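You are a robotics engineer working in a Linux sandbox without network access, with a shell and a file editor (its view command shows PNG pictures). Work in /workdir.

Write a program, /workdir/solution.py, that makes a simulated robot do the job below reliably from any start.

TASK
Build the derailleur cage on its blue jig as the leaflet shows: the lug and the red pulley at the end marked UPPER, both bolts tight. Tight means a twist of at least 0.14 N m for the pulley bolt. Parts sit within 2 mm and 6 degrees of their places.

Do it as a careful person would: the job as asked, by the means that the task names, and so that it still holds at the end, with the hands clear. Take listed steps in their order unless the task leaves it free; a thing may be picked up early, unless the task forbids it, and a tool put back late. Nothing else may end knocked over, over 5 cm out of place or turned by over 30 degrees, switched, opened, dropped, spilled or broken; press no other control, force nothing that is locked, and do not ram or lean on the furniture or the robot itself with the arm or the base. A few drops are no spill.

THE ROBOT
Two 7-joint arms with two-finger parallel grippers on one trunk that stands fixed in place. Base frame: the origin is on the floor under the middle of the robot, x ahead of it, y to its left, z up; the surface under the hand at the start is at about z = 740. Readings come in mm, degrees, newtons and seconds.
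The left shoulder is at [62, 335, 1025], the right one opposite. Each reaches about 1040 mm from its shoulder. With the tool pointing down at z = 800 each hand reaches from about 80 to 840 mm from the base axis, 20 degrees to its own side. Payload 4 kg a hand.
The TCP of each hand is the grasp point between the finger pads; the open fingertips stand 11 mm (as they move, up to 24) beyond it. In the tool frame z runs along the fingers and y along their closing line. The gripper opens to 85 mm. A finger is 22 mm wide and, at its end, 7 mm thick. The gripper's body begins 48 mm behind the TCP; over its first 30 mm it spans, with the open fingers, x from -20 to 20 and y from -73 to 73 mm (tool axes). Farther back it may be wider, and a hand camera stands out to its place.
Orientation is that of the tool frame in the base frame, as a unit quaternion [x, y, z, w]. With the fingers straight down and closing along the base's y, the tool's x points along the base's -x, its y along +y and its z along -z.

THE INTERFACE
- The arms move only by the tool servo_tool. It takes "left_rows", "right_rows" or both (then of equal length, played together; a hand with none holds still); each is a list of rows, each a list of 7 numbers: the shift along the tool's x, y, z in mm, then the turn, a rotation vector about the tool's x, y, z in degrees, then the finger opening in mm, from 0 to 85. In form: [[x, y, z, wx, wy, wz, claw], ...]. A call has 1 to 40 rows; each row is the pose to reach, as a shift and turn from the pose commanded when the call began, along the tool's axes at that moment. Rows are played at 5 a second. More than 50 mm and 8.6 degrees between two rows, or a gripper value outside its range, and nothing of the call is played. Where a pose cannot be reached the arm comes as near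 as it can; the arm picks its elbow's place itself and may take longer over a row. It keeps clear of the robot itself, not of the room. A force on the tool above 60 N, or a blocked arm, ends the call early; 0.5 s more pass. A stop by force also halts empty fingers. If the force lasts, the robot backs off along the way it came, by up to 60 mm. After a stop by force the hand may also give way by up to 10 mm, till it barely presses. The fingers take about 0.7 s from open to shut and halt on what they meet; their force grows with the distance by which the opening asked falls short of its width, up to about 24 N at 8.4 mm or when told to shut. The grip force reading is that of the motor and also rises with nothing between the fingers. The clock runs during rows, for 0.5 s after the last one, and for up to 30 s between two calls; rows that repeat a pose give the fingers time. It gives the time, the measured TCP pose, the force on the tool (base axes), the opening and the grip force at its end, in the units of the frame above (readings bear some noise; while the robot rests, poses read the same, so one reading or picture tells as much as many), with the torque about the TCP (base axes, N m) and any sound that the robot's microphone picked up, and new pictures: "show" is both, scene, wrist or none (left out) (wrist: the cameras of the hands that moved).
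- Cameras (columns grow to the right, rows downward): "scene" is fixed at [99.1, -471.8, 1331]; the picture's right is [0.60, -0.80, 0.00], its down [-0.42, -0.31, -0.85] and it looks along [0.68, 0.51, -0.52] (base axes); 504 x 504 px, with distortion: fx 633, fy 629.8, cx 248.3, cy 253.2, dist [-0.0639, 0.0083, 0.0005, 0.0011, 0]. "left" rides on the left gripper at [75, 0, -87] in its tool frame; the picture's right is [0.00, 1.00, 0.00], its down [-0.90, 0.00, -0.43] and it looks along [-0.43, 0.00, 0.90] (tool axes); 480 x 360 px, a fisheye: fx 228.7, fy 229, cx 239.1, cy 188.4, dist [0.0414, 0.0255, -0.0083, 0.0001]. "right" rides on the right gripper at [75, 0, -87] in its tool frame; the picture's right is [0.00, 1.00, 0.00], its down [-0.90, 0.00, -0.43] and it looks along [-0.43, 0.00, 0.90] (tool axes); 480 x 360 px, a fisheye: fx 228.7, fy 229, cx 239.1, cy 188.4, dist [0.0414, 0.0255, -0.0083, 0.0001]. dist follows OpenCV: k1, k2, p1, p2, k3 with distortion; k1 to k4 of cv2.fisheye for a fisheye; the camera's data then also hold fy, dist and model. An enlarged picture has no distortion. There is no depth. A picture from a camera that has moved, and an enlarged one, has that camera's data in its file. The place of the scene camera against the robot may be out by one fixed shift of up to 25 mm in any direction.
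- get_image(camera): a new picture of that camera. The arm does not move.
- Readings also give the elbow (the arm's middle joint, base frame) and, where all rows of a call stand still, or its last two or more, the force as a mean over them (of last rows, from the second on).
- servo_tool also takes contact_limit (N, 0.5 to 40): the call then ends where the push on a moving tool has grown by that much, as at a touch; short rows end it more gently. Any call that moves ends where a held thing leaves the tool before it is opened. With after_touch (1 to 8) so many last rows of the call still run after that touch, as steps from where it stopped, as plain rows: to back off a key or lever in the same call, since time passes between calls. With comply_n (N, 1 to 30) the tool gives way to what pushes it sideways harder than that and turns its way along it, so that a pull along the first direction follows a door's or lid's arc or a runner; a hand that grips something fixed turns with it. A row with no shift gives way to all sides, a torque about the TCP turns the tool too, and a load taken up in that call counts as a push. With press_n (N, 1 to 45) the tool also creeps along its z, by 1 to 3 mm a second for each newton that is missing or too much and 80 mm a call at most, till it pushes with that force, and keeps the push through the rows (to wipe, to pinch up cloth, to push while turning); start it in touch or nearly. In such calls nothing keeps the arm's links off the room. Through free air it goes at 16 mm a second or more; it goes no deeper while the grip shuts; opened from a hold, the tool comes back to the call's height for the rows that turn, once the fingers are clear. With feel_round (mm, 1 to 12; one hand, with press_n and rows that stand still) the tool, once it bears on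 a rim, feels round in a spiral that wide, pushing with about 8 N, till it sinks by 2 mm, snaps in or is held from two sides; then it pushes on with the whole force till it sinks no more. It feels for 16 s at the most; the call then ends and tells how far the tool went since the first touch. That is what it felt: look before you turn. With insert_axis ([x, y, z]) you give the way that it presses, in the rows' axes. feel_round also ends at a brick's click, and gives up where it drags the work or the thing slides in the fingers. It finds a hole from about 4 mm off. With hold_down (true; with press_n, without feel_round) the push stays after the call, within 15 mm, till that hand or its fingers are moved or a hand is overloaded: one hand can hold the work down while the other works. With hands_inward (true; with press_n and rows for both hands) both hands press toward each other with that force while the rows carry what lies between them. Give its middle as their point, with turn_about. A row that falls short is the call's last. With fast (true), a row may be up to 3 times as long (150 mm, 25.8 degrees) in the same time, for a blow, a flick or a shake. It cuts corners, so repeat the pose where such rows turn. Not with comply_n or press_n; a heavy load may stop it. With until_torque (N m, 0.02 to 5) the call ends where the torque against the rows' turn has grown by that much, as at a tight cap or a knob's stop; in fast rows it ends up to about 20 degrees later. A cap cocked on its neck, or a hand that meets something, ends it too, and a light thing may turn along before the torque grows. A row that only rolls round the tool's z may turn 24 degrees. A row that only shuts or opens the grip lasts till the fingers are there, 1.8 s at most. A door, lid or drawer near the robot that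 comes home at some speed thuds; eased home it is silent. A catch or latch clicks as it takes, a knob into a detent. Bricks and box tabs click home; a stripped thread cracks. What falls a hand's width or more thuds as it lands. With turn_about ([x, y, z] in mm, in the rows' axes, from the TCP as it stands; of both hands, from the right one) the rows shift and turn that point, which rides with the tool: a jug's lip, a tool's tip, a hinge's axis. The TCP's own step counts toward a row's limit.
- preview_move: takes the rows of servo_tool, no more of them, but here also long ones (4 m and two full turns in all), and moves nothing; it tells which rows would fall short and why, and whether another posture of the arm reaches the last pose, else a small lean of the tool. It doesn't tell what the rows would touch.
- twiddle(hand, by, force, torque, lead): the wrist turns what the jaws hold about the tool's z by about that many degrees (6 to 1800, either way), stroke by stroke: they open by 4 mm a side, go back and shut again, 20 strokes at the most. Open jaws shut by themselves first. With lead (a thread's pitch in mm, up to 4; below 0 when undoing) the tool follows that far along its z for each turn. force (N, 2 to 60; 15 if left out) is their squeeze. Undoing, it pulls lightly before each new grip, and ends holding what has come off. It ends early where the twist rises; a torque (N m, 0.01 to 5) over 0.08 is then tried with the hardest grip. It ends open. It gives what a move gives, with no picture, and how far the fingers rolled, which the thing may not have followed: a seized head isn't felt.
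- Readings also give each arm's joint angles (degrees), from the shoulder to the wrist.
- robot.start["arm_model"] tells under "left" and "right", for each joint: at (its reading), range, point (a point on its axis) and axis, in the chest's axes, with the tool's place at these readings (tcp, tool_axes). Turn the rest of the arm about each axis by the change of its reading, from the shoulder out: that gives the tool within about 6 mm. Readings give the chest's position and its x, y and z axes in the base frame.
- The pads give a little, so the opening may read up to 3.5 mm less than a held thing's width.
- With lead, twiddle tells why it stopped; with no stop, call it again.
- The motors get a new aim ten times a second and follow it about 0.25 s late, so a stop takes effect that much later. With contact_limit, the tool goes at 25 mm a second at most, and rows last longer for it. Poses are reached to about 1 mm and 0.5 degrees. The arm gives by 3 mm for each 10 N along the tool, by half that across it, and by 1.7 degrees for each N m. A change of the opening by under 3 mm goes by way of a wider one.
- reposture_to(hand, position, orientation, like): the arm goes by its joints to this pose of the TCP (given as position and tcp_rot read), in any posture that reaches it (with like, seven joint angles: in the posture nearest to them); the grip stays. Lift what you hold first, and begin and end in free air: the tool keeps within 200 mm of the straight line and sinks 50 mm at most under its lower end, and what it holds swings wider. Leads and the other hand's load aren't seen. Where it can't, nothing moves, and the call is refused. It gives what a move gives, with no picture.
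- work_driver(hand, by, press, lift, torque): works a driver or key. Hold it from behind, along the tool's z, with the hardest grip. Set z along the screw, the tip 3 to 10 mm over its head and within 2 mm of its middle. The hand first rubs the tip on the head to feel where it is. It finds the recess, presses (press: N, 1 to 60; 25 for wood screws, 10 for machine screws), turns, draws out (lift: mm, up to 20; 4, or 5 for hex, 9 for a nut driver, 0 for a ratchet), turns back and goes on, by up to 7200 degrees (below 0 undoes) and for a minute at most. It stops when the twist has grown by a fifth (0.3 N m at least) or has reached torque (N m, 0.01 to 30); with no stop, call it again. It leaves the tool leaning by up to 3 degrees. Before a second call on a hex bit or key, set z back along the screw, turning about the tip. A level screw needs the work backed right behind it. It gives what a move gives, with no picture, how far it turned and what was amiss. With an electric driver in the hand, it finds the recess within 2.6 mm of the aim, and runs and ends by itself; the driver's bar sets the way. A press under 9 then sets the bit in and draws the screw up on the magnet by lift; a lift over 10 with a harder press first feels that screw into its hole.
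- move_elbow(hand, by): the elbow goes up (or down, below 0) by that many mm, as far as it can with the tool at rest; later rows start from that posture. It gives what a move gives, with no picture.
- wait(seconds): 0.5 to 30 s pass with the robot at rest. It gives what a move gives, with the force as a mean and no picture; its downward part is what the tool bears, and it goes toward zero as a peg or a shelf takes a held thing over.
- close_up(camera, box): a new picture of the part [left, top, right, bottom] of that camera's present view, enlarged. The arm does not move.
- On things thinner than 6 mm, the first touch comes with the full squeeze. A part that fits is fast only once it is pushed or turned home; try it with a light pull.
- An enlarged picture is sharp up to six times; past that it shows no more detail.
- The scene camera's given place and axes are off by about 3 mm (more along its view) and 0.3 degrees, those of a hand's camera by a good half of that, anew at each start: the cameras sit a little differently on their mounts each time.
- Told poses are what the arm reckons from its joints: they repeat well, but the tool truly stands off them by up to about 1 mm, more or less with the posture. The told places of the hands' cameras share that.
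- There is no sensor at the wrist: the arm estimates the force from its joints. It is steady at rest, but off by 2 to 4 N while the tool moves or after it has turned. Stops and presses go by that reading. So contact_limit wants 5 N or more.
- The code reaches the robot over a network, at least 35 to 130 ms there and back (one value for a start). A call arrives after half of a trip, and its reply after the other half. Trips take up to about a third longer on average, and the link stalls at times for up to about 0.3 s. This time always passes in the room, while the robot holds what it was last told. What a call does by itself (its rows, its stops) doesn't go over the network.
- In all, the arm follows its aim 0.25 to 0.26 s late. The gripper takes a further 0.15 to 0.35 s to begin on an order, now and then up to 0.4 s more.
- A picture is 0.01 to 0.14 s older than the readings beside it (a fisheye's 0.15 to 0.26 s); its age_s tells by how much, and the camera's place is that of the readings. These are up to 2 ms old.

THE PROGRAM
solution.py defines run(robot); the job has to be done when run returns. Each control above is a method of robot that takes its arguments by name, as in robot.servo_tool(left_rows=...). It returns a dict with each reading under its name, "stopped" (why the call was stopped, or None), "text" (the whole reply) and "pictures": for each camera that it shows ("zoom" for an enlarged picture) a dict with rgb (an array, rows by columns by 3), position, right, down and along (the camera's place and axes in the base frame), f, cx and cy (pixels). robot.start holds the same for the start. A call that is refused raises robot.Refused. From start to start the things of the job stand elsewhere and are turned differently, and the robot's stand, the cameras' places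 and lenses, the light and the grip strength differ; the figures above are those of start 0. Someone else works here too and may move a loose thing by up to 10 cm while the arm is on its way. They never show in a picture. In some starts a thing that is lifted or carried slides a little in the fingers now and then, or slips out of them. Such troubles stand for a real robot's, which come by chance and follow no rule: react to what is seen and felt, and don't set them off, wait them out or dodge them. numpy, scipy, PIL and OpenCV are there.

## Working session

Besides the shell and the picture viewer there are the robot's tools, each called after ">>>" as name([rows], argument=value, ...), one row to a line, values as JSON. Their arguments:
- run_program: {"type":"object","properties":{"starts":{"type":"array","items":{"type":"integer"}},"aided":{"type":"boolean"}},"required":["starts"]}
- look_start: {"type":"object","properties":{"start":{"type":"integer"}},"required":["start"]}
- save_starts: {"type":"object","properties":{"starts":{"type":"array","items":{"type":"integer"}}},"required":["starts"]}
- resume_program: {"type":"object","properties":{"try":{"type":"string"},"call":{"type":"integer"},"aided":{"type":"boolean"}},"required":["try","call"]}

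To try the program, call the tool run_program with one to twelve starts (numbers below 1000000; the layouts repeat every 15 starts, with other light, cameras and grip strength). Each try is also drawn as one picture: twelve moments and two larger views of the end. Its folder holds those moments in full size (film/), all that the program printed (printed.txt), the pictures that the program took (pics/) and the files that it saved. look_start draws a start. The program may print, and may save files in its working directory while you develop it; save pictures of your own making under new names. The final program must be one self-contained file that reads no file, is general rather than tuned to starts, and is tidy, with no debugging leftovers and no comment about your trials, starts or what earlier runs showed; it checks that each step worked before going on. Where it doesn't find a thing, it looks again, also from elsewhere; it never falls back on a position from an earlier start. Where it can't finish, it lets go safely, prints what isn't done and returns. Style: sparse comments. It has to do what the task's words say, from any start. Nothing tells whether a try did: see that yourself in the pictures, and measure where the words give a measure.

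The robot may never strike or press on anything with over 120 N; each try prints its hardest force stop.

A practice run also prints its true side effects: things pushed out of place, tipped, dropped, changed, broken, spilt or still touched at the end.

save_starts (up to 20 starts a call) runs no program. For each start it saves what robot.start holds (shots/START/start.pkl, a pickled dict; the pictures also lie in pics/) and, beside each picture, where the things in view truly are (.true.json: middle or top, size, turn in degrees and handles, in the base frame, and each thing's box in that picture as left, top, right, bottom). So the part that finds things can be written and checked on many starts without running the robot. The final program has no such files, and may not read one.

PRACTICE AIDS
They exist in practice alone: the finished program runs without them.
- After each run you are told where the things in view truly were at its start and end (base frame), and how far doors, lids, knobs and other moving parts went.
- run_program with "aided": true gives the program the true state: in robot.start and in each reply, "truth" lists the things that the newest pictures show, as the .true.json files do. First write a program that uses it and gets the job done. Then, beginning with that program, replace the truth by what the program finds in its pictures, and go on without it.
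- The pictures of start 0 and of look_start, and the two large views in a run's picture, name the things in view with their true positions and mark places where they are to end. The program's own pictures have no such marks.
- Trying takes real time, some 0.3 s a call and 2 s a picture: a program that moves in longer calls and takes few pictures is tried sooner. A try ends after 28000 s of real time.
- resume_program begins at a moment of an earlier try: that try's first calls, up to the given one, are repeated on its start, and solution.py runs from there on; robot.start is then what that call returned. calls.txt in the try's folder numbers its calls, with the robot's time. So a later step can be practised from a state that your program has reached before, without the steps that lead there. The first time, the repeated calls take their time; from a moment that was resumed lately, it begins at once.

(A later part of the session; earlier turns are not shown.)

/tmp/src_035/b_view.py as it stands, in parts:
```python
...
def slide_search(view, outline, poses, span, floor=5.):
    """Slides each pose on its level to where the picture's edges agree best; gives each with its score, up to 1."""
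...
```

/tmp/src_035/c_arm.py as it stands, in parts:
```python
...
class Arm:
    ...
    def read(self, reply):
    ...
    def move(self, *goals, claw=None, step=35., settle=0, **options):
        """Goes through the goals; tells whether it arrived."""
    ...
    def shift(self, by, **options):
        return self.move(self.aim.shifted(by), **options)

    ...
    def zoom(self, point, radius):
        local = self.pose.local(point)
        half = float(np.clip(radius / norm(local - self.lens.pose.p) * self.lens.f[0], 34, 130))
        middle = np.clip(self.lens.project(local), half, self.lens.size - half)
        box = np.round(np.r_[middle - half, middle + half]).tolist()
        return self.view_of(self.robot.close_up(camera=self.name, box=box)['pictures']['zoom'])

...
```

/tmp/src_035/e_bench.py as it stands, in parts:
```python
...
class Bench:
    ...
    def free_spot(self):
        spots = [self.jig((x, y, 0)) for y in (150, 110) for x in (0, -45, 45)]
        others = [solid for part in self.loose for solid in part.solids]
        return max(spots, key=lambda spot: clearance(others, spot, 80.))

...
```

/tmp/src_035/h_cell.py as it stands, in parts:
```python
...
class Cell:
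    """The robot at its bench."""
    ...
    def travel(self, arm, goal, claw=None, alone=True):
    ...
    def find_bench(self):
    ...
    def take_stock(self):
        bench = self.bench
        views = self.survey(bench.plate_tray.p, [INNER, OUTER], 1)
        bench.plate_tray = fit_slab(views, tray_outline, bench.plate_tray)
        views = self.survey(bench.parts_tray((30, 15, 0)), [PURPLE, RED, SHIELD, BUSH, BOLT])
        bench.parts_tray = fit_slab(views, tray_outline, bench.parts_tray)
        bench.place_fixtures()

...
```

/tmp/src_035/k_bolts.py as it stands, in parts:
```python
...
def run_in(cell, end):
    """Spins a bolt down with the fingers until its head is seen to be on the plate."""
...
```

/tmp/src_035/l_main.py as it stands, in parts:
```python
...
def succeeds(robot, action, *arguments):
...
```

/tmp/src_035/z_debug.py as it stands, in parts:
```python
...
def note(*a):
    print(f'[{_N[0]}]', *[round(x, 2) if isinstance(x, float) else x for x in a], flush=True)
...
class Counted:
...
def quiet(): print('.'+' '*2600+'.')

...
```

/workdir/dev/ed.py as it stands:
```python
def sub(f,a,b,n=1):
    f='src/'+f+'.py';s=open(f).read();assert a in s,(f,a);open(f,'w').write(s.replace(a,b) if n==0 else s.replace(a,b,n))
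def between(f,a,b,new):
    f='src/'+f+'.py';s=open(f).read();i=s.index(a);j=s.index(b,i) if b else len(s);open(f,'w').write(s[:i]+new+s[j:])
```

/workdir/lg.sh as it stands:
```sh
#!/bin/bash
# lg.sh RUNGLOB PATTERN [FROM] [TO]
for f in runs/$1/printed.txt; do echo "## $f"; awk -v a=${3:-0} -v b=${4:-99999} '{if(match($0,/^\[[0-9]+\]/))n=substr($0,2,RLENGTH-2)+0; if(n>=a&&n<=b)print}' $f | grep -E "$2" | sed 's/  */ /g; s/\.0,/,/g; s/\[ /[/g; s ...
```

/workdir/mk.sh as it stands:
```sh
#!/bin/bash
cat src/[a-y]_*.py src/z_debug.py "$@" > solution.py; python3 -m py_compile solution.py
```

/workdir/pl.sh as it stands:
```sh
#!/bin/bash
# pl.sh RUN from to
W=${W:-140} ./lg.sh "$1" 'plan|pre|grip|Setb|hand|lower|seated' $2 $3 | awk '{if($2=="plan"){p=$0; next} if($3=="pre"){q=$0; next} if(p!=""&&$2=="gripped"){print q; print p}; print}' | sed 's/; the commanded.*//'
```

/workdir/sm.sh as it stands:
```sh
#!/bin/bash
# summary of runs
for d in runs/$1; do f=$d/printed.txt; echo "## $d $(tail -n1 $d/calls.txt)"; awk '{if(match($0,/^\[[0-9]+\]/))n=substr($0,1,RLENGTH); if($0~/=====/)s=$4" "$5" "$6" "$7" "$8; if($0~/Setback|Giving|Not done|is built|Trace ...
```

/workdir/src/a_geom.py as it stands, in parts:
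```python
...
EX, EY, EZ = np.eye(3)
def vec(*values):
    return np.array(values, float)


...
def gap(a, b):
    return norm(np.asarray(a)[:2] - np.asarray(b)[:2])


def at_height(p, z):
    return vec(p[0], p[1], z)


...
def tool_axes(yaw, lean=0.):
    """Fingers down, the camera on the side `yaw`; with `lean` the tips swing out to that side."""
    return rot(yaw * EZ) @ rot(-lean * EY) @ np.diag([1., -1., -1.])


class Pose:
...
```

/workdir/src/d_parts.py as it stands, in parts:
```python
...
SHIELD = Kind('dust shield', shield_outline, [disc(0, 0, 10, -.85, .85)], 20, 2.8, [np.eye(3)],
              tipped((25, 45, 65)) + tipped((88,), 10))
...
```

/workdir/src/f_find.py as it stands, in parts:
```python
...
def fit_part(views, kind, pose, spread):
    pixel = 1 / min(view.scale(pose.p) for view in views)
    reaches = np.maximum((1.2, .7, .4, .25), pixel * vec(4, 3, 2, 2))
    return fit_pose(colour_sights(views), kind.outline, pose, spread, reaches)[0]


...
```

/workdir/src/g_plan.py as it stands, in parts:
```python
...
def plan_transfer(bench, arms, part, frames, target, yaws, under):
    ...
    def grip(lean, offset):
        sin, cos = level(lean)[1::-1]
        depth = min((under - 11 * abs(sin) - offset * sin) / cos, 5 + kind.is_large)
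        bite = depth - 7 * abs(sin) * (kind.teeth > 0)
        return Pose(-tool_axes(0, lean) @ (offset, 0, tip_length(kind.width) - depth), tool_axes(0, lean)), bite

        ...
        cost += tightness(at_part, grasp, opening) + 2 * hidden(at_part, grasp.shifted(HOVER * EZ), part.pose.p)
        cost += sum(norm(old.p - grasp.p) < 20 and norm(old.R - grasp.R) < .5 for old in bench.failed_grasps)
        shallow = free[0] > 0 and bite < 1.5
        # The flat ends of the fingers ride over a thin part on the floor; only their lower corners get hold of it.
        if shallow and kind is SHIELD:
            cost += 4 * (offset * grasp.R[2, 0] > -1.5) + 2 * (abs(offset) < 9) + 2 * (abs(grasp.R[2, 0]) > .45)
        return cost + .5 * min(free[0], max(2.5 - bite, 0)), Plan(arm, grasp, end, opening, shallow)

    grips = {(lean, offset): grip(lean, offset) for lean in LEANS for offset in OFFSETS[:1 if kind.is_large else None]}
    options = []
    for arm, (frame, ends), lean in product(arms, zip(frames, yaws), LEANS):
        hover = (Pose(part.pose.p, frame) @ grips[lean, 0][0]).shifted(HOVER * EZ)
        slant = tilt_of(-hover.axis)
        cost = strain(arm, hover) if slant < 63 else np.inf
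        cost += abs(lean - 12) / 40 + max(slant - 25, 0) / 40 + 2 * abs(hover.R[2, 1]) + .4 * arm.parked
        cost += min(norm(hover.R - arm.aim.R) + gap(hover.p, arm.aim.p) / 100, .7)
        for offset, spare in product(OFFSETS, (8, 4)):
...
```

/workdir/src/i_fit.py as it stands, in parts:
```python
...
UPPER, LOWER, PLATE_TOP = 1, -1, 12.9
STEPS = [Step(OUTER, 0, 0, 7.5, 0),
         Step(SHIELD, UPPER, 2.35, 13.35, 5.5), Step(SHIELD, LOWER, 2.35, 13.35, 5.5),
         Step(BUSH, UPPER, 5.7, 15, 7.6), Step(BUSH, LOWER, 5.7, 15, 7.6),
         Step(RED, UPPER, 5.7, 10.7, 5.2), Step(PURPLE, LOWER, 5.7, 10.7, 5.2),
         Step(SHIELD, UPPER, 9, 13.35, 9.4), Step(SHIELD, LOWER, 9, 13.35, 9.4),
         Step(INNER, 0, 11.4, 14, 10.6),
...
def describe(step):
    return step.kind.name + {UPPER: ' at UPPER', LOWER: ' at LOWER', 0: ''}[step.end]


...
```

```bash
cd /workdir; cat > /tmp/p.py <<'EOF'
exec(open('dev/ed.py').read())
sub('g_plan','OFFSETS[:1 if kind.is_large else None]','OFFSETS[:1 if kind.teeth else None]')
EOF
python3 /tmp/p.py
cat > dev/h.py <<'EOF'

_LAY=[(739,167),(619,219),(668,163),(730,314),(688,215),(709,219),(690,167),(693,215),(743,215),(738,114),(698,314),(679,216),(749,215),(721,266),(719,169)]
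def begin(robot,stock=True):
    robot=Counted(robot);c=next(t['centre'] for t in robot.truth if t['name']=='inner cage plate')
    lay=min(range(15),key=lambda i:gap(_LAY[i],c));cell=Cell(robot);cell.find_bench()
    if stock:cell.take_stock()
    return robot,cell,lay
def only(cell,kind,key):
    ps=sorted((p for p in cell.bench.loose if p.kind is kind),key=key)
    for p in ps[1:]:cell.bench.loose.remove(p);cell.bench.fitted['x',id(p)]=p
def do(robot,cell,*idx):
    for i in idx:
        note('=====',describe(STEPS[i]));print('RESULT',i,succeeds(robot,fit,cell,STEPS[i]))
EOF
cat > dev/e17.py <<'EOF'
def pinches(robot,cell):
    A=cell.arms[1];B=cell.bench
    def sh(near):
        robot.get_image(camera='right')
        t=min((t for t in robot.truth if t['name']=='dust shield'),key=lambda t:gap(t['centre'],near));return vec(*t['centre']),t['tilt']
    p=B.parts_tray((-72,57,20.85))
    def at(p,h,lean=0,off=0,yaw=30):T=tool_axes(yaw,lean);return Pose(at_height(p,740+h)-T@vec(off,0,24.4),T)
    cell.travel(A,at(p,40,yaw=90),30);A.move(at(p,17.5,yaw=90),step=5);A.grip(0,0);A.shift(50*EZ,step=8)
    q=home=B.free_spot();A.move(at(q,70),at(q,20));A.move(at(q,1),step=3);A.grip(28,28);A.shift(30*EZ)
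    V=[(10,-9.2,17,4.2),(20,-9.2,17,4.2),(15,-8,17,4.2),(20,-9.2,14.5,6),(25,-8,0,6),(15,-9.2,17,7),(30,-9.2,17,4.2),(-20,9.2,17,4.2)]
    for rep in range(3):
      for lean,off,claw,press in V:
        q,t=sh(q);A.move(at(q,25,lean,off),claw=28,settle=2)
        v=A.zoom(q,20);g=Pose(at_height(q,740.85));g=slide_search(v,shield_outline,[g],4)[0][1];q=fit_part([v],SHIELD,g,(3,3,.01,.01,.01,.01)).p
        h=.3+(11-abs(off))*abs(np.sin(np.radians(lean)))
        A.move(at(q,h,lean,off),step=3,contact_limit=8);A.move(at(q,h-press,lean,off),step=2,pressing=True)
        A.grip(24,20.8,17,17,*[claw]*(claw!=17));o=A.opening;F=A.force[2];A.shift(30*EZ,step=7);o2=A.opening
        A.move(at(home,90,lean,off),at(home,25,lean,off));q0=q;q,t=sh(q);ok=q[2]>745
        print('PINCH',lean,off,claw,press,'|',F,o,o2,A.opening,f'OK{t}' if ok else '--')
        if ok:A.move(at(home,1.5,lean,off),step=4);A.grip(28,28);A.shift(20*EZ);q=home
def run(robot):
    c=next(t['centre'] for t in robot.start['truth'] if t['name']=='inner cage plate');lay=min(range(15),key=lambda i:gap(_LAY[i],c))
    robot,cell,lay=begin(robot,lay in(0,2,13,6,9))
    if lay in(2,13):do(robot,cell,0,9)
    elif lay==6:only(cell,SHIELD,lambda p:p.pose.p[2]);do(robot,cell,0,1)
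    elif lay in(0,9):do(robot,cell,0,3,4,1,2,7,8,9,10);run_in(cell,UPPER);do(robot,cell,11)
    else:pinches(robot,cell)
    quiet()
EOF
./mk.sh dev/h.py dev/e17.py
```

```text
(no output)
```

>>> run_program(starts=[0,9,2,13,6,4,8,5,7], aided=true)

```text
start 0: the program ran to its end; ended at 1301 s after 1090 calls; force stops 0; side effects: none; picture: runs/036_start0/film.png
truly, at the start (base frame, mm): outer cage plate middle [651.0, 164.0, 767.0], turned -90.0 degrees; inner cage plate middle [739.0, 167.0, 761.0], turned -95.0 degrees; upper pulley middle [708.0, -165.0, 762.0], turned -90.0 degrees; pulley bush middle [660.0, -165.0, 762.0], turned -90.0 degrees; dust shield middle [626.0, -148.0, 761.0], turned -90.0 degrees; dust shield middle [626.0, -224.0, 761.0], turned -90.0 degrees; lower pulley middle [708.0, -243.0, 762.0], turned -90.0 degrees; pulley bush middle [662.0, -192.0, 750.0], turned -94.0 degrees; dust shield middle [626.0, -186.0, 761.0], turned -90.0 degrees; dust shield middle [626.0, -262.0, 761.0], turned -90.0 degrees; pulley bolt middle [808.0, -134.0, 747.0], turned -80.0 degrees; nineteen tooth sprocket middle [628.0, -406.0, 788.0], turned 90.0 degrees; seventeen tooth sprocket middle [683.0, -406.0, 784.0], turned 90.0 degrees; fifteen tooth sprocket middle [628.0, -522.0, 780.0], turned 90.0 degrees; twenty-five tooth sprocket middle [737.0, -407.0, 801.0], turned 90.0 degrees; twenty-one tooth sprocket middle [683.0, -522.0, 793.0], turned 90.0 degrees
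truly, at the end (base frame, mm): outer cage plate middle [691.0, -15.0, 781.0], turned -91.0 degrees; inner cage plate middle [688.0, -20.0, 787.0], turned -92.0 degrees; upper pulley middle [708.0, -165.0, 762.0], turned -90.0 degrees; pulley bush middle [689.0, 27.0, 779.0], turned -79.0 degrees; dust shield middle [687.0, -66.0, 785.0], turned -72.0 degrees; dust shield middle [687.0, -66.0, 783.0], turned -72.0 degrees; lower pulley middle [708.0, -243.0, 762.0], turned -90.0 degrees; pulley bush middle [687.0, -66.0, 779.0], turned -117.0 degrees; dust shield middle [689.0, 27.0, 783.0], turned -74.0 degrees; dust shield middle [689.0, 27.0, 785.0], turned 18.0 degrees; pulley bolt middle [689.0, 26.0, 787.0], turned -50.0 degrees; pulley bolt middle [549.0, -15.0, 743.0], turned 140.0 degrees; hex driver middle [768.0, -253.0, 815.0], turned -90.0 degrees; nineteen tooth sprocket middle [628.0, -406.0, 788.0], turned 90.0 degrees; seventeen tooth sprocket middle [683.0, -406.0, 784.0], turned 90.0 degrees; twenty-five tooth sprocket middle [737.0, -407.0, 801.0], turned 90.0 degrees
                                                                                                                                                                                                                                                                                                                                                                                                                                                                                                                                                                                                                                                                                                                                                                                                                                                                                                                                                                                                                                                                                                                                                                                                                                                                                                                                           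                                                                                                                                                                                                                                                                                                                                                                                                                                                                                                                                                                                                                                                                                                                                                                                                                                                                                                                                                                                                                                                                                                                                                                                                                                                       .

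start 9: the program ran to its end; ended at 1590 s after 1055 calls; force stops 0; side effects: none; picture: runs/036_start9/film.png
truly, at the start (base frame, mm): outer cage plate middle [651.0, 114.0, 767.0], turned -90.0 degrees; inner cage plate middle [738.0, 114.0, 761.0], turned -92.0 degrees; upper pulley middle [708.0, -215.0, 762.0], turned -90.0 degrees; pulley bush middle [660.0, -215.0, 762.0], turned -90.0 degrees; dust shield middle [626.0, -198.0, 761.0], turned -90.0 degrees; dust shield middle [626.0, -274.0, 761.0], turned -90.0 degrees; lower pulley middle [708.0, -293.0, 762.0], turned -90.0 degrees; pulley bush middle [660.0, -295.0, 762.0], turned -90.0 degrees; dust shield middle [626.0, -236.0, 761.0], turned -90.0 degrees; dust shield middle [626.0, -312.0, 761.0], turned -90.0 degrees; pulley bolt middle [757.0, -91.0, 747.0], turned -149.0 degrees; pulley bolt middle [758.0, -219.0, 755.0], turned -91.0 degrees; nineteen tooth sprocket middle [628.0, -456.0, 788.0], turned 90.0 degrees; hex driver middle [768.0, -303.0, 815.0], turned -90.0 degrees; seventeen tooth sprocket middle [683.0, -456.0, 784.0], turned 90.0 degrees; twenty-five tooth sprocket middle [737.0, -457.0, 801.0], turned 90.0 degrees
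truly, at the end (base frame, mm): outer cage plate middle [691.0, -66.0, 781.0], turned -91.0 degrees; inner cage plate middle [688.0, -70.0, 786.0], turned -91.0 degrees; upper pulley middle [708.0, -215.0, 762.0], turned -90.0 degrees; pulley bush middle [689.0, -24.0, 779.0], turned -73.0 degrees; dust shield middle [689.0, -24.0, 783.0], turned -73.0 degrees; dust shield middle [687.0, -116.0, 783.0], turned -108.0 degrees; lower pulley middle [708.0, -293.0, 762.0], turned -90.0 degrees; pulley bush middle [687.0, -116.0, 779.0], turned -97.0 degrees; dust shield middle [642.0, -1.0, 741.0], turned -161.0 degrees; dust shield middle [689.0, -24.0, 785.0], turned 82.0 degrees; pulley bolt middle [689.0, -24.0, 787.0], turned -122.0 degrees; pulley bolt middle [688.0, -116.0, 792.0], turned -76.0 degrees; hex driver middle [768.0, -303.0, 815.0], turned -90.0 degrees; leaflet middle [964.0, -15.0, 873.0], turned -88.0 degrees; seventeen tooth sprocket middle [683.0, -456.0, 784.0], turned 90.0 degrees; nineteen tooth sprocket middle [628.0, -456.0, 788.0], turned 90.0 degrees
                                                                                                                                                                                                                                                                                                                                                                                                                                                                                                                                                                                                                                                                                                                                                                                                                                                                                                                                                                                                                                                                                                                                                                                                                                                                                                                                                      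                                                                                                                                                                                                                                                                                                                                                                                                                                                                                                                                                                                                                                                                                                                                                                                                                                                                                                                                                                                                                                                                                                                                                                                                                                            .

start 2: the program ran to its end; ended at 148 s after 104 calls; force stops 0; side effects: none; picture: runs/036_start2/film.png
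truly, at the start (base frame, mm): outer cage plate middle [551.0, 164.0, 767.0], turned -90.0 degrees; inner cage plate middle [668.0, 163.0, 756.0], turned -90.0 degrees; upper pulley middle [608.0, -165.0, 762.0], turned -90.0 degrees; pulley bush middle [562.0, -177.0, 750.0], turned -92.0 degrees; dust shield middle [526.0, -148.0, 761.0], turned -90.0 degrees; dust shield middle [526.0, -224.0, 761.0], turned -90.0 degrees; lower pulley middle [608.0, -243.0, 762.0], turned -90.0 degrees; pulley bush middle [560.0, -245.0, 762.0], turned -90.0 degrees; dust shield middle [526.0, -186.0, 761.0], turned -90.0 degrees; dust shield middle [526.0, -262.0, 761.0], turned -90.0 degrees; pulley bolt middle [718.0, -55.0, 747.0], turned -84.0 degrees; nineteen tooth sprocket middle [528.0, -406.0, 788.0], turned 90.0 degrees; seventeen tooth sprocket middle [583.0, -406.0, 784.0], turned 90.0 degrees; twenty-five tooth sprocket middle [637.0, -407.0, 801.0], turned 90.0 degrees; hex driver middle [668.0, -253.0, 815.0], turned -90.0 degrees; fifteen tooth sprocket middle [528.0, -522.0, 780.0], turned 90.0 degrees
truly, at the end (base frame, mm): outer cage plate middle [591.0, -16.0, 781.0], turned -90.0 degrees; inner cage plate middle [588.0, -20.0, 783.0], turned -90.0 degrees; upper pulley middle [608.0, -165.0, 762.0], turned -90.0 degrees; pulley bush middle [562.0, -177.0, 750.0], turned -92.0 degrees; dust shield middle [526.0, -148.0, 761.0], turned -90.0 degrees; dust shield middle [526.0, -224.0, 761.0], turned -90.0 degrees; lower pulley middle [608.0, -243.0, 762.0], turned -90.0 degrees; pulley bush middle [560.0, -245.0, 762.0], turned -90.0 degrees; dust shield middle [526.0, -186.0, 761.0], turned -90.0 degrees; dust shield middle [526.0, -262.0, 761.0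], turned -90.0 degrees; pulley bolt middle [718.0, -55.0, 747.0], turned -84.0 degrees; pulley bolt middle [762.0, -202.0, 747.0], turned 124.0 degrees; hex driver middle [668.0, -253.0, 815.0], turned -90.0 degrees; nineteen tooth sprocket middle [528.0, -406.0, 788.0], turned 90.0 degrees; leaflet middle [882.0, -20.0, 873.0], turned -90.0 degrees; seventeen tooth sprocket middle [583.0, -406.0, 784.0], turned 90.0 degrees
                                                                                                                                                                                                                                                                                                                                                                                                                                                                                                                                                                                                                                                                                                                                                                                                                                                                                                                                                                                                                                                                                                                                                                                                                                                                                                                                                                                                                                                                                                                                                                                                                                                                                                                                                                                                                                                                                                                                                                                                                                                  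                                                                                                                                                                                                                                                                                                                                                                                                                                                                                                                                                .

start 13: the program ran to its end; ended at 141 s after 100 calls; force stops 0; side effects: none; picture: runs/036_start13/film.png
truly, at the start (base frame, mm): outer cage plate middle [651.0, 264.0, 767.0], turned -90.0 degrees; inner cage plate middle [721.0, 266.0, 757.0], turned -90.0 degrees; upper pulley middle [708.0, -65.0, 762.0], turned -90.0 degrees; pulley bush middle [660.0, -65.0, 762.0], turned -90.0 degrees; dust shield middle [626.0, -48.0, 761.0], turned -90.0 degrees; dust shield middle [626.0, -124.0, 761.0], turned -88.0 degrees; lower pulley middle [708.0, -143.0, 762.0], turned -90.0 degrees; pulley bush middle [660.0, -145.0, 762.0], turned -90.0 degrees; dust shield middle [626.0, -86.0, 761.0], turned -90.0 degrees; dust shield middle [626.0, -162.0, 761.0], turned -86.0 degrees; pulley bolt middle [759.0, 62.0, 747.0], turned 126.0 degrees; pulley bolt middle [766.0, -2.0, 747.0], turned -118.0 degrees; nineteen tooth sprocket middle [628.0, -306.0, 788.0], turned 90.0 degrees; seventeen tooth sprocket middle [683.0, -306.0, 784.0], turned 90.0 degrees; fifteen tooth sprocket middle [628.0, -422.0, 780.0], turned 90.0 degrees; twenty-five tooth sprocket middle [737.0, -307.0, 801.0], turned 90.0 degrees
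truly, at the end (base frame, mm): outer cage plate middle [691.0, 85.0, 781.0], turned -90.0 degrees; inner cage plate middle [689.0, 80.0, 783.0], turned -90.0 degrees; upper pulley middle [708.0, -65.0, 762.0], turned -90.0 degrees; pulley bush middle [660.0, -65.0, 762.0], turned -90.0 degrees; dust shield middle [626.0, -48.0, 761.0], turned -90.0 degrees; dust shield middle [626.0, -124.0, 761.0], turned -88.0 degrees; lower pulley middle [708.0, -143.0, 762.0], turned -90.0 degrees; pulley bush middle [660.0, -145.0, 762.0], turned -90.0 degrees; dust shield middle [626.0, -86.0, 761.0], turned -90.0 degrees; dust shield middle [626.0, -162.0, 761.0], turned -86.0 degrees; pulley bolt middle [759.0, 62.0, 747.0], turned 126.0 degrees; pulley bolt middle [766.0, -2.0, 747.0], turned -118.0 degrees; hex driver middle [768.0, -153.0, 815.0], turned -90.0 degrees; leaflet middle [936.0, 141.0, 873.0], turned -78.0 degrees; nineteen tooth sprocket middle [628.0, -306.0, 788.0], turned 90.0 degrees; fifteen tooth sprocket middle [628.0, -422.0, 780.0], turned 90.0 degrees
                                                                                                                                                                                                                                                                                                                                                                                                                                                                                                                                                                                                                                                                                                                                                                                                                                                                                                                                                                                                                                                                                                                                                                                                                                                                                                                                                             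                                                                                                                                                                                                                                                                                                                                                                                                                                                                                                                                                                                                                                                                                                                                                                                                                                                                                                                                                                                                                                                                                                                                                                                                                                     .

start 6: the program ran to its end; ended at 173 s after 127 calls; force stops 0; side effects: none; picture: runs/036_start6/film.png
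truly, at the start (base frame, mm): outer cage plate middle [601.0, 164.0, 767.0], turned -90.0 degrees; inner cage plate middle [690.0, 167.0, 761.0], turned -93.0 degrees; upper pulley middle [658.0, -165.0, 762.0], turned -90.0 degrees; pulley bush middle [610.0, -165.0, 762.0], turned -90.0 degrees; dust shield middle [576.0, -148.0, 761.0], turned -90.0 degrees; dust shield middle [576.0, -224.0, 761.0], turned -90.0 degrees; lower pulley middle [658.0, -243.0, 762.0], turned -90.0 degrees; pulley bush middle [610.0, -245.0, 762.0], turned -90.0 degrees; dust shield middle [576.0, -186.0, 761.0], turned -90.0 degrees; dust shield middle [579.0, -273.0, 756.0], turned -96.0 degrees; pulley bolt middle [734.0, -80.0, 747.0], turned -23.0 degrees; pulley bolt middle [801.0, -179.0, 747.0], turned 130.0 degrees; nineteen tooth sprocket middle [578.0, -406.0, 788.0], turned 90.0 degrees; seventeen tooth sprocket middle [633.0, -406.0, 784.0], turned 90.0 degrees; hex driver middle [718.0, -253.0, 815.0], turned -90.0 degrees; twenty-five tooth sprocket middle [687.0, -407.0, 801.0], turned 90.0 degrees
truly, at the end (base frame, mm): outer cage plate middle [641.0, -16.0, 781.0], turned -90.0 degrees; inner cage plate middle [690.0, 167.0, 761.0], turned -93.0 degrees; upper pulley middle [658.0, -165.0, 762.0], turned -90.0 degrees; pulley bush middle [610.0, -165.0, 762.0], turned -90.0 degrees; dust shield middle [576.0, -148.0, 761.0], turned -90.0 degrees; dust shield middle [576.0, -224.0, 761.0], turned -90.0 degrees; lower pulley middle [658.0, -243.0, 762.0], turned -90.0 degrees; pulley bush middle [610.0, -245.0, 762.0], turned -90.0 degrees; dust shield middle [576.0, -186.0, 761.0], turned -90.0 degrees; dust shield middle [638.0, 26.0, 778.0], turned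 -43.0 degrees; pulley bolt middle [734.0, -80.0, 747.0], turned -23.0 degrees; pulley bolt middle [801.0, -179.0, 747.0], turned 130.0 degrees; leaflet middle [915.0, 105.0, 873.0], turned -90.0 degrees; hex driver middle [718.0, -253.0, 815.0], turned -90.0 degrees; seventeen tooth sprocket middle [633.0, -406.0, 784.0], turned 90.0 degrees; twenty-five tooth sprocket middle [687.0, -407.0, 801.0], turned 90.0 degrees
                                                                                                                                                                                                                                                                                                                                                                                                                                                                                                                                                                                                                                                                                                                                                                                                                                                                                                                                                                                                                                                                                                                                                                                                                                                                                                                                                                                                                                                                                                                                                                                                                                                                                                                                                                                                                                                                                                                                                                                                                                                        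                                                                                                                                                                                                                                                                                                                                                                                                                                                                                                                                          .

start 4: the program ran to its end; ended at 369 s after 298 calls; force stops 0; side effects: none; picture: runs/036_start4/film.png
truly, at the start (base frame, mm): outer cage plate middle [601.0, 214.0, 767.0], turned -90.0 degrees; inner cage plate middle [688.0, 215.0, 761.0], turned -94.0 degrees; upper pulley middle [658.0, -115.0, 762.0], turned -90.0 degrees; pulley bush middle [610.0, -137.0, 750.0], turned 91.0 degrees; dust shield middle [576.0, -98.0, 761.0], turned -90.0 degrees; dust shield middle [576.0, -174.0, 761.0], turned -90.0 degrees; lower pulley middle [658.0, -193.0, 762.0], turned -90.0 degrees; pulley bush middle [604.0, -172.0, 750.0], turned 116.0 degrees; dust shield middle [576.0, -136.0, 761.0], turned -90.0 degrees; dust shield middle [582.0, -246.0, 741.0], turned -91.0 degrees; pulley bolt middle [783.0, -42.0, 747.0], turned -128.0 degrees; pulley bolt middle [774.0, -109.0, 747.0], turned -40.0 degrees; nineteen tooth sprocket middle [578.0, -356.0, 788.0], turned 90.0 degrees; hex driver middle [718.0, -203.0, 815.0], turned -90.0 degrees; seventeen tooth sprocket middle [633.0, -356.0, 784.0], turned 90.0 degrees; twenty-five tooth sprocket middle [687.0, -357.0, 801.0], turned 90.0 degrees
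truly, at the end (base frame, mm): outer cage plate middle [601.0, 214.0, 767.0], turned -90.0 degrees; inner cage plate middle [688.0, 215.0, 761.0], turned -94.0 degrees; upper pulley middle [658.0, -115.0, 762.0], turned -90.0 degrees; pulley bush middle [610.0, -137.0, 750.0], turned 91.0 degrees; dust shield middle [488.0, 32.0, 741.0], turned -157.0 degrees; dust shield middle [576.0, -174.0, 761.0], turned -90.0 degrees; lower pulley middle [658.0, -193.0, 762.0], turned -90.0 degrees; pulley bush middle [604.0, -172.0, 750.0], turned 116.0 degrees; dust shield middle [576.0, -136.0, 761.0], turned -90.0 degrees; dust shield middle [582.0, -246.0, 741.0], turned -91.0 degrees; pulley bolt middle [783.0, -42.0, 747.0], turned -128.0 degrees; pulley bolt middle [774.0, -109.0, 747.0], turned -40.0 degrees; hex driver middle [718.0, -203.0, 815.0], turned -90.0 degrees; nineteen tooth sprocket middle [578.0, -356.0, 788.0], turned 90.0 degrees; seventeen tooth sprocket middle [633.0, -356.0, 784.0], turned 90.0 degrees; leaflet middle [917.0, 10.0, 873.0], turned -94.0 degrees
                                                                                                                                                                                                                                                                                                                                                                                                                                                                                                                                                                                                                                                                                                                                                                                                                                                                                                                                                                                                                                                                                                                                                                                                                                                                                                                                                     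                                                                                                                                                                                                                                                                                                                                                                                                                                                                                                                                                                                                                                                                                                                                                                                                                                                                                                                                                                                                                                                                                                                                                                                                                                             .

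start 8: the program ran to its end; ended at 295 s after 244 calls; force stops 0; side effects: none; picture: runs/036_start8/film.png
truly, at the start (base frame, mm): outer cage plate middle [651.0, 214.0, 767.0], turned -90.0 degrees; inner cage plate middle [743.0, 215.0, 761.0], turned -90.0 degrees; upper pulley middle [708.0, -115.0, 762.0], turned -90.0 degrees; pulley bush middle [659.0, -100.0, 750.0], turned -84.0 degrees; dust shield middle [626.0, -98.0, 761.0], turned -90.0 degrees; dust shield middle [626.0, -174.0, 761.0], turned -90.0 degrees; lower pulley middle [708.0, -193.0, 762.0], turned -90.0 degrees; pulley bush middle [660.0, -195.0, 762.0], turned -90.0 degrees; dust shield middle [643.0, -132.0, 749.0], turned -91.0 degrees; dust shield middle [626.0, -212.0, 761.0], turned -90.0 degrees; pulley bolt middle [756.0, -108.0, 755.0], turned 179.0 degrees; pulley bolt middle [775.0, -152.0, 755.0], turned 146.0 degrees; nineteen tooth sprocket middle [628.0, -356.0, 788.0], turned 90.0 degrees; seventeen tooth sprocket middle [683.0, -356.0, 784.0], turned 90.0 degrees; hex driver middle [768.0, -203.0, 815.0], turned -90.0 degrees; twenty-five tooth sprocket middle [737.0, -357.0, 801.0], turned 90.0 degrees
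truly, at the end (base frame, mm): outer cage plate middle [651.0, 214.0, 767.0], turned -90.0 degrees; inner cage plate middle [743.0, 215.0, 761.0], turned -90.0 degrees; upper pulley middle [708.0, -115.0, 762.0], turned -90.0 degrees; pulley bush middle [659.0, -100.0, 750.0], turned -84.0 degrees; dust shield middle [541.0, 41.0, 741.0], turned -147.0 degrees; dust shield middle [626.0, -174.0, 761.0], turned -90.0 degrees; lower pulley middle [708.0, -193.0, 762.0], turned -90.0 degrees; pulley bush middle [660.0, -195.0, 762.0], turned -90.0 degrees; dust shield middle [643.0, -132.0, 749.0], turned -91.0 degrees; dust shield middle [626.0, -212.0, 761.0], turned -90.0 degrees; pulley bolt middle [756.0, -108.0, 755.0], turned 179.0 degrees; pulley bolt middle [775.0, -152.0, 755.0], turned 146.0 degrees; hex driver middle [768.0, -203.0, 815.0], turned -90.0 degrees; nineteen tooth sprocket middle [628.0, -356.0, 788.0], turned 90.0 degrees; leaflet middle [937.0, 134.0, 873.0], turned -92.0 degrees; seventeen tooth sprocket middle [683.0, -356.0, 784.0], turned 90.0 degrees
                                                                                                                                                                                                                                                                                                                                                                                                                                                                                                                                                                                                                                                                                                                                                                                                                                                                                                                                                                                                                                                                                                                                                                                                                                                                                                                                                   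                                                                                                                                                                                                                                                                                                                                                                                                                                                                                                                                                                                                                                                                                                                                                                                                                                                                                                                                                                                                                                                                                                                                                                                                                                               .

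start 5: the program ran to its end; ended at 343 s after 283 calls; force stops 0; side effects: none; picture: runs/036_start5/film.png
truly, at the start (base frame, mm): outer cage plate middle [601.0, 214.0, 767.0], turned -90.0 degrees; inner cage plate middle [709.0, 219.0, 761.0], turned -91.0 degrees; upper pulley middle [658.0, -115.0, 762.0], turned -90.0 degrees; pulley bush middle [611.0, -127.0, 750.0], turned -92.0 degrees; dust shield middle [576.0, -98.0, 761.0], turned -90.0 degrees; dust shield middle [576.0, -174.0, 761.0], turned -90.0 degrees; lower pulley middle [658.0, -193.0, 762.0], turned -90.0 degrees; pulley bush middle [608.0, -161.0, 750.0], turned -88.0 degrees; dust shield middle [576.0, -136.0, 761.0], turned -94.0 degrees; dust shield middle [607.0, -218.0, 749.0], turned -87.0 degrees; pulley bolt middle [809.0, -121.0, 747.0], turned 97.0 degrees; nineteen tooth sprocket middle [578.0, -356.0, 788.0], turned 90.0 degrees; hex driver middle [718.0, -203.0, 815.0], turned -90.0 degrees; seventeen tooth sprocket middle [633.0, -356.0, 784.0], turned 90.0 degrees; twenty-five tooth sprocket middle [687.0, -357.0, 801.0], turned 90.0 degrees; fifteen tooth sprocket middle [578.0, -472.0, 780.0], turned 90.0 degrees
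truly, at the end (base frame, mm): outer cage plate middle [601.0, 214.0, 767.0], turned -90.0 degrees; inner cage plate middle [709.0, 219.0, 761.0], turned -91.0 degrees; upper pulley middle [658.0, -115.0, 762.0], turned -90.0 degrees; pulley bush middle [611.0, -127.0, 750.0], turned -92.0 degrees; dust shield middle [488.0, 32.0, 741.0], turned -138.0 degrees; dust shield middle [576.0, -174.0, 761.0], turned -90.0 degrees; lower pulley middle [658.0, -193.0, 762.0], turned -90.0 degrees; pulley bush middle [608.0, -161.0, 750.0], turned -88.0 degrees; dust shield middle [576.0, -136.0, 761.0], turned -94.0 degrees; dust shield middle [607.0, -218.0, 749.0], turned -87.0 degrees; pulley bolt middle [809.0, -121.0, 747.0], turned 97.0 degrees; hex driver middle [718.0, -203.0, 815.0], turned -90.0 degrees; nineteen tooth sprocket middle [578.0, -356.0, 788.0], turned 90.0 degrees; seventeen tooth sprocket middle [633.0, -356.0, 784.0], turned 90.0 degrees; twenty-five tooth sprocket middle [687.0, -357.0, 801.0], turned 90.0 degrees; leaflet middle [932.0, -10.0, 873.0], turned -91.0 degrees
                                                                                                                                                                                                                                                                                                                                                                                                                                                                                                                                                                                                                                                                                                                                                                                                                                                                                                                                                                                                                                                                                                                                                                                                                                                                                                                                      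                                                                                                                                                                                                                                                                                                                                                                                                                                                                                                                                                                                                                                                                                                                                                                                                                                                                                                                                                                                                                                                                                                                                                                                                                                                            .

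start 7: the program ran to its end; ended at 289 s after 238 calls; force stops 0; side effects: none; picture: runs/036_start7/film.png
truly, at the start (base frame, mm): outer cage plate middle [601.0, 214.0, 767.0], turned -90.0 degrees; inner cage plate middle [693.0, 215.0, 761.0], turned -90.0 degrees; upper pulley middle [658.0, -115.0, 762.0], turned -90.0 degrees; pulley bush middle [711.0, -111.0, 750.0], turned -90.0 degrees; dust shield middle [576.0, -98.0, 761.0], turned -90.0 degrees; dust shield middle [576.0, -174.0, 761.0], turned -90.0 degrees; lower pulley middle [658.0, -193.0, 762.0], turned -90.0 degrees; pulley bush middle [610.0, -195.0, 762.0], turned -90.0 degrees; dust shield middle [576.0, -136.0, 761.0], turned -90.0 degrees; dust shield middle [576.0, -212.0, 761.0], turned -90.0 degrees; pulley bolt middle [678.0, -60.0, 747.0], turned 88.0 degrees; pulley bolt middle [806.0, -116.0, 747.0], turned 100.0 degrees; nineteen tooth sprocket middle [578.0, -356.0, 788.0], turned 90.0 degrees; hex driver middle [718.0, -203.0, 815.0], turned -90.0 degrees; seventeen tooth sprocket middle [633.0, -356.0, 784.0], turned 90.0 degrees; leaflet middle [887.0, 140.0, 873.0], turned -81.0 degrees
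truly, at the end (base frame, mm): outer cage plate middle [601.0, 214.0, 767.0], turned -90.0 degrees; inner cage plate middle [693.0, 215.0, 761.0], turned -90.0 degrees; upper pulley middle [658.0, -115.0, 762.0], turned -90.0 degrees; pulley bush middle [711.0, -111.0, 750.0], turned -90.0 degrees; dust shield middle [488.0, 34.0, 741.0], turned -151.0 degrees; dust shield middle [576.0, -174.0, 761.0], turned -90.0 degrees; lower pulley middle [658.0, -193.0, 762.0], turned -90.0 degrees; pulley bush middle [610.0, -195.0, 762.0], turned -90.0 degrees; dust shield middle [576.0, -136.0, 761.0], turned -90.0 degrees; dust shield middle [576.0, -212.0, 761.0], turned -90.0 degrees; pulley bolt middle [678.0, -60.0, 747.0], turned 88.0 degrees; pulley bolt middle [806.0, -116.0, 747.0], turned 100.0 degrees; hex driver middle [718.0, -203.0, 815.0], turned -90.0 degrees; nineteen tooth sprocket middle [578.0, -356.0, 788.0], turned 90.0 degrees; leaflet middle [887.0, 140.0, 873.0], turned -81.0 degrees; seventeen tooth sprocket middle [633.0, -356.0, 784.0], turned 90.0 degrees
                                                                                                                                                                                                                                                                                                                                                                                                                                                                                                                                                                                                                                                                                                                                                                                                                                                                                                                                                                                                                                                                                                                                                                                                                                                                                                                                                     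                                                                                                                                                                                                                                                                                                                                                                                                                                                                                                                                                                                                                                                                                                                                                                                                                                                                                                                                                                                                                                                                                                                                                                                                                                             .
```

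```bash
cd /workdir; cat runs/036_*/printed.txt | grep PINCH | awk '{k=$2" "$3" "$4" "$5; a[k]=a[k]" "$NF; f[k]+=$7/12} END{for(k in a)print k, a[k], "F",f[k]}' | sort; H=12 W=90 ./sm.sh '036_start[02691]*' | sed 's/; the comm.*//'
```

```text
-20 9.2 17 4.2  OK0 -- OK0 -- OK180 OK180 -- -- -- -- -- -- F 5.98333
10 -9.2 17 4.2  OK0 OK0 OK0 OK0 -- OK180 OK0 -- -- OK0 OK0 OK0 F 6.85
15 -8 17 4.2  -- OK0 OK0 -- OK179 OK180 -- -- -- -- -- -- F 7.04167
15 -9.2 17 7  OK0 OK2 OK0 -- OK180 OK180 -- -- -- -- -- -- F 10.7417
20 -9.2 14.5 6  OK0 OK1 OK0 -- OK180 OK180 -- -- -- -- -- -- F 8.25
20 -9.2 17 4.2  -- OK0 OK0 -- OK180 OK180 -- -- -- -- -- -- F 6.85
25 -8 0 6  OK0 OK0 OK0 -- OK180 OK175 -- -- -- -- -- -- F 10.175
30 -9.2 17 4.2  OK0 OK1 OK0 -- OK180 OK180 -- -- -- -- -- -- F 6.6
## runs/036_start0 1090 1300.8 s servo_tool
2 [128] Setback: the dust shield at UPPER does not sit right.
3 [217] Setback: the dust shield at LOWER does not sit right.
[280] Setback: the fingers missed the dust shield.
[310] Setback: the dust shield at LOWER does not sit right.
[389] Setback: the dust shield at LOWER does not go on.
[447] Setback: the dust shield at LOWER does not sit right.
2 [454] Setback: the fingers missed the dust shield.
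[544] Setback: the dust shield at LOWER does not go on.
[602] Setback: the dust shield at LOWER does not sit right.
[619] Setback: the dust shield has turned in the fingers.
[619] Giving up: the dust shield at LOWER could not be fitted.
[946] Giving up: no dust shield was found.
## runs/036_start13 100 141.1 s close_up
## runs/036_start2 104 148.3 s close_up
## runs/036_start6 127 173.4 s close_up
[70] [70] servo_tool right hand out of reach, approached as far as the arm can: row 14 (ro
[71] [71] servo_tool right hand out of reach, approached as far as the arm can: row 1 (row
[71] Setback: the right hand did not get where it was sent.
## runs/036_start9 1055 1590.0 s close_up
2 [155] Setback: the dust shield at UPPER does not sit right.
[190] Setback: the fingers missed the dust shield.
[231] Setback: the dust shield at UPPER does not sit right.
2 [310] Setback: the dust shield at UPPER does not go on.
[465] Setback: the dust shield has turned in the fingers.
[521] Setback: the dust shield at UPPER does not sit right.
3 [528] Setback: the fingers missed the dust shield.
[576] Setback: the dust shield at UPPER does not sit right.
[576] Giving up: the dust shield at UPPER could not be fitted.
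3 [583] Setback: the fingers missed the dust shield.
2 [631] Setback: the dust shield at LOWER does not sit right.
[666] Setback: the fingers missed the dust shield.
```

```bash
cd /workdir; for s in 4 5 7 8; do grep -vE "^\.|calib" runs/036_start$s/printed.txt | sed 's/  */ /g; s/PINCH //; s/; the comm.*//; s/servo_tool stopped in //; s/(right hand): //' | cut -c1-60 | head -14 > /tmp/c$s; done; paste /tmp/c4 /tmp/c5 /tmp/c7 /tmp/c8 | column -t -s$'\t'; ./pl.sh 036_start0 1000 1090 | head -30
```

```text
## runs/036_start0/printed.txt
[1001] T seated bolt [689 26 792.0] err [0.7 0.3 1.4] tilt 0 0 yaw 0 -65.0
[1037] T pre bolt [791 -205 755.0] err [0.3 0.7 0.5] tilt 180 180 yaw 0 -70.0
[1037] plan bolt [791.35 -204.29 751. ] False 3.42 left pick(-48 38) drop(45 -20) local[-9.2 0. -2.1] open 16 False
[1040] gripped 8.0 [-1.5 0.3 1.4] [0.36 -0.04 0.1 ] [-8.93 0.59 22.44]
[1069] left hand out of reach approached as far as the arm can: row 9 (row 9: the arm would meet the other arm; short by 22.0 mm and 7.0 deg
[1070] left hand out of reach approached as far as the arm can: row 1 (row 1: the arm would meet the other arm; short by 28.0 mm and 2.0 deg
Setback: the left hand did not get where it was sent.
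[1071] left hand out of reach approached as far as the arm can: row 2 (row 2: the arm would meet the other arm; short by 22.0 mm and 7.0 deg
[1072] left hand out of reach approached as far as the arm can: row 1 (row 1: the arm would meet the other arm; short by 28.0 mm and 2.0 deg
Setback: the left hand did not get where it was sent.
[1073] left hand out of reach approached as far as the arm can: row 2 (row 2: the arm would meet the other arm; short by 22.0 mm and 7.0 deg
[1074] left hand out of reach approached as far as the arm can: row 1 (row 1: the arm would meet the other arm; short by 28.0 mm and 2.0 deg
Setback: the left hand did not get where it was sent.
[1075] left hand out of reach approached as far as the arm can: row 2 (row 2: the arm would meet the other arm; short by 22.0 mm and 7.0 deg
[1076] left hand out of reach approached as far as the arm can: row 1 (row 1: the arm would meet the other arm; short by 28.0 mm and 2.0 deg
Setback: the left hand did not get where it was sent.
[1077] left hand out of reach approached as far as the arm can: row 2 (row 2: the arm would meet the other arm; short by 22.0 mm and 7.0 deg
[1078] left hand out of reach approached as far as the arm can: row 1 (row 1: the arm would meet the other arm; short by 28.0 mm and 2.0 deg
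Setback: the left hand did not get where it was sent.
[1079] left hand out of reach approached as far as the arm can: row 2 (row 2: the arm would meet the other arm; short by 22.0 mm and 7.0 deg
[1080] left hand out of reach approached as far as the arm can: row 1 (row 1: the arm would meet the other arm; short by 28.0 mm and 2.0 deg
Setback: the left hand did not get where it was sent.
[1081] left hand out of reach approached as far as the arm can: row 2 (row 2: the arm would meet the other arm; short by 22.0 mm and 7.0 deg
[1082] left hand out of reach approached as far as the arm can: row 1 (row 1: the arm would meet the other arm; short by 28.0 mm and 2.0 deg
Setback: the left hand did not get where it was sent.
[1083] left hand out of reach approached as far as the arm can: row 2 (row 2: the arm would meet the other arm; short by 22.0 mm and 7.0 deg
[1084] left hand out of reach approached as far as the arm can: row 1 (row 1: the arm would meet the other arm; short by 28.0 mm and 2.0 deg
Setback: the left hand did not get where it was sent.
[1085] left hand out of reach approached as far as the arm can: row 2 (row 2: the arm would meet the other arm; short by 22.0 mm and 7.0 degbash: column: command not found
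```

```bash
cd /workdir; paste -d'|' /tmp/c4 /tmp/c5 /tmp/c7 /tmp/c8; W=150 ./lg.sh 036_start0 'seen|found|plan|insp' 1040 1069 | tail -5;  W=220 ./lg.sh 036_start6 'plan|reach|grip|lower|hand' 60 130 | cut -c1-200
```

```text
10 -9.2 17 4.2 | 7.4 20.0 20.0 20.0 OK0|10 -9.2 17 4.2 | 6.4 20.1 20.1 20.1 OK0|10 -9.2 17 4.2 | 6.6 20.0 20.0 20.0 OK0|10 -9.2 17 4.2 | 4.7 20.1 20.1 20.1 OK0
[38] row 3 the held thing left the tool|[38] row 4 the held thing left the tool|[38] row 4 the held thing left the tool|[38] row 3 the held thing left the tool
20 -9.2 17 4.2 | 6.8 19.6 15.5 16.4 --|20 -9.2 17 4.2 | 8.2 20.1 16.5 16.5 --|20 -9.2 17 4.2 | 7.2 19.5 17.3 17.3 --|20 -9.2 17 4.2 | 6.9 19.7 16.3 16.3 --
[47] row 3 the held thing left the tool|[47] row 4 the held thing left the tool|[47] row 3 the held thing left the tool|[47] row 4 the held thing left the tool
15 -8 17 4.2 | 5.3 19.2 16.0 16.8 --|15 -8 17 4.2 | 8.9 19.5 16.5 16.5 --|15 -8 17 4.2 | 6.4 19.2 16.3 16.3 --|15 -8 17 4.2 | 7.1 19.0 16.3 16.3 --
20 -9.2 14.5 6 | 8.6 19.6 19.6 19.6 OK0|[56] row 4 the held thing left the tool|[56] row 4 the held thing left the tool|[55] row 5 the held thing left the tool
25 -8 0 6 | 9.9 19.2 19.2 19.2 OK0|20 -9.2 14.5 6 | 8.5 19.1 13.9 13.9 --|20 -9.2 14.5 6 | 7.6 19.2 14.1 14.1 --|20 -9.2 14.5 6 | -0.4 12.2 14.3 14.3 --
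15 -9.2 17 7 | 9.8 19.6 19.6 19.6 OK0|[65] row 4 the held thing left the tool|[65] row 4 the held thing left the tool|[65] row 3 the held thing left the tool
30 -9.2 17 4.2 | 5.3 19.6 19.6 19.6 OK0|25 -8 0 6 | 12.4 18.5 0.0 0.0 --|25 -8 0 6 | 9.6 18.4 0.0 0.0 --|25 -8 0 6 | 7.4 0.0 0.0 0.0 --
-20 9.2 17 4.2 | 8.4 19.2 19.2 19.2 OK0|[74] row 4 the held thing left the tool|[74] row 4 the held thing left the tool|[74] row 4 the held thing left the tool
10 -9.2 17 4.2 | 6.1 19.6 19.6 19.6 OK0|15 -9.2 17 7 | 11.2 20.1 16.5 16.5 --|15 -9.2 17 7 | 11.2 20.0 16.8 16.8 --|15 -9.2 17 7 | 10.3 19.7 16.0 16.7 --
20 -9.2 17 4.2 | 9.0 19.6 19.6 19.6 OK0|[83] row 3 the held thing left the tool|[83] row 4 the held thing left the tool|[83] row 3 the held thing left the tool
15 -8 17 4.2 | 7.6 19.6 19.6 19.6 OK0|30 -9.2 17 4.2 | 8.2 19.1 16.5 16.5 --|30 -9.2 17 4.2 | 6.5 19.2 16.8 16.8 --|30 -9.2 17 4.2 | 6.8 19.7 15.6 16.7 --
20 -9.2 14.5 6 | 9.9 19.6 19.6 19.6 OK1|[92] row 4 the held thing left the tool|[92] row 4 the held thing left the tool|[92] row 3 the held thing left the tool
[1068] seen bolt [700.35 49.51 763. ] 180.0 0.01 0.33
[1068] seen bolt [708.72 64.95 760.25] 153.72 -59.44 0.03
[1068] seen bolt [682.98 41.99 791.18] 90.1 -159.67 0.36
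[1068] T found bolt [549 -15 743.0] err [-0.5 2.1 0.9] tilt 87 78 yaw -134 140.0
[1068] plan bolt [545.32 -16.08 744.17] True 6.15 left pick(44 57) drop(105 -30) local[-7.5 -0. 0.5] open 16 False
## runs/036_start6/printed.txt
[60] plan dust shield [579.38 -272.73 755.95] True 5.57 right pick(-78 10) drop(-45 58) local[-9.2 -0. -2.4] open 28 False
[65] plan dust shield [579.78 -273.37 756.15] True 6.38 right pick(-83 8) drop(-45 58) local[-9.2 -0. -2.4] open 28 False
[68] gripped 19.6 [1. 0.7 0.2] [0.28 -0.01 -0.01] [-9.36 0.29 21.99]
[70] right hand out of reach approached as far as the arm can: row 14 (row 14: the arm would meet the other arm; short by 14.0 mm and 2.0 degrees)
[71] right hand out of reach approached as far as the arm can: row 1 (row 1: the arm would meet the other arm; short by 14.0 mm and 2.0 degrees)
Setback: the right hand did not get where it was sent.
[98] plan dust shield [486.73 -15.59 740.85] True 2.94 right pick(30 10) drop(30 10) local[-9.2 -0. -0.1] open 28 True
[102] plan dust shield [485.59 -15.88 740.85] True 2.34 right pick(30 10) drop(30 10) local[-9.2 0. -0.1] open 28 True
[106] gripped 19.6 [-1.2 -0.6 3.9] [0.92 0.56 -0.58] [-9.29 0.67 24.41]
[111] in hand [-11.13 0.04 24.08] [-1.84 0.04 -0.33] 0.23 0.79
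[111] T hand dust shield [638 26 798.0] err [-0.2 -0.9 -1.1] tilt 0 0 yaw 0 -54.0
[113] lowered 0 [0.65 0.63 9.71] (2.35 13.35 5.5) [0. 0.1 5.8] 19.6
```

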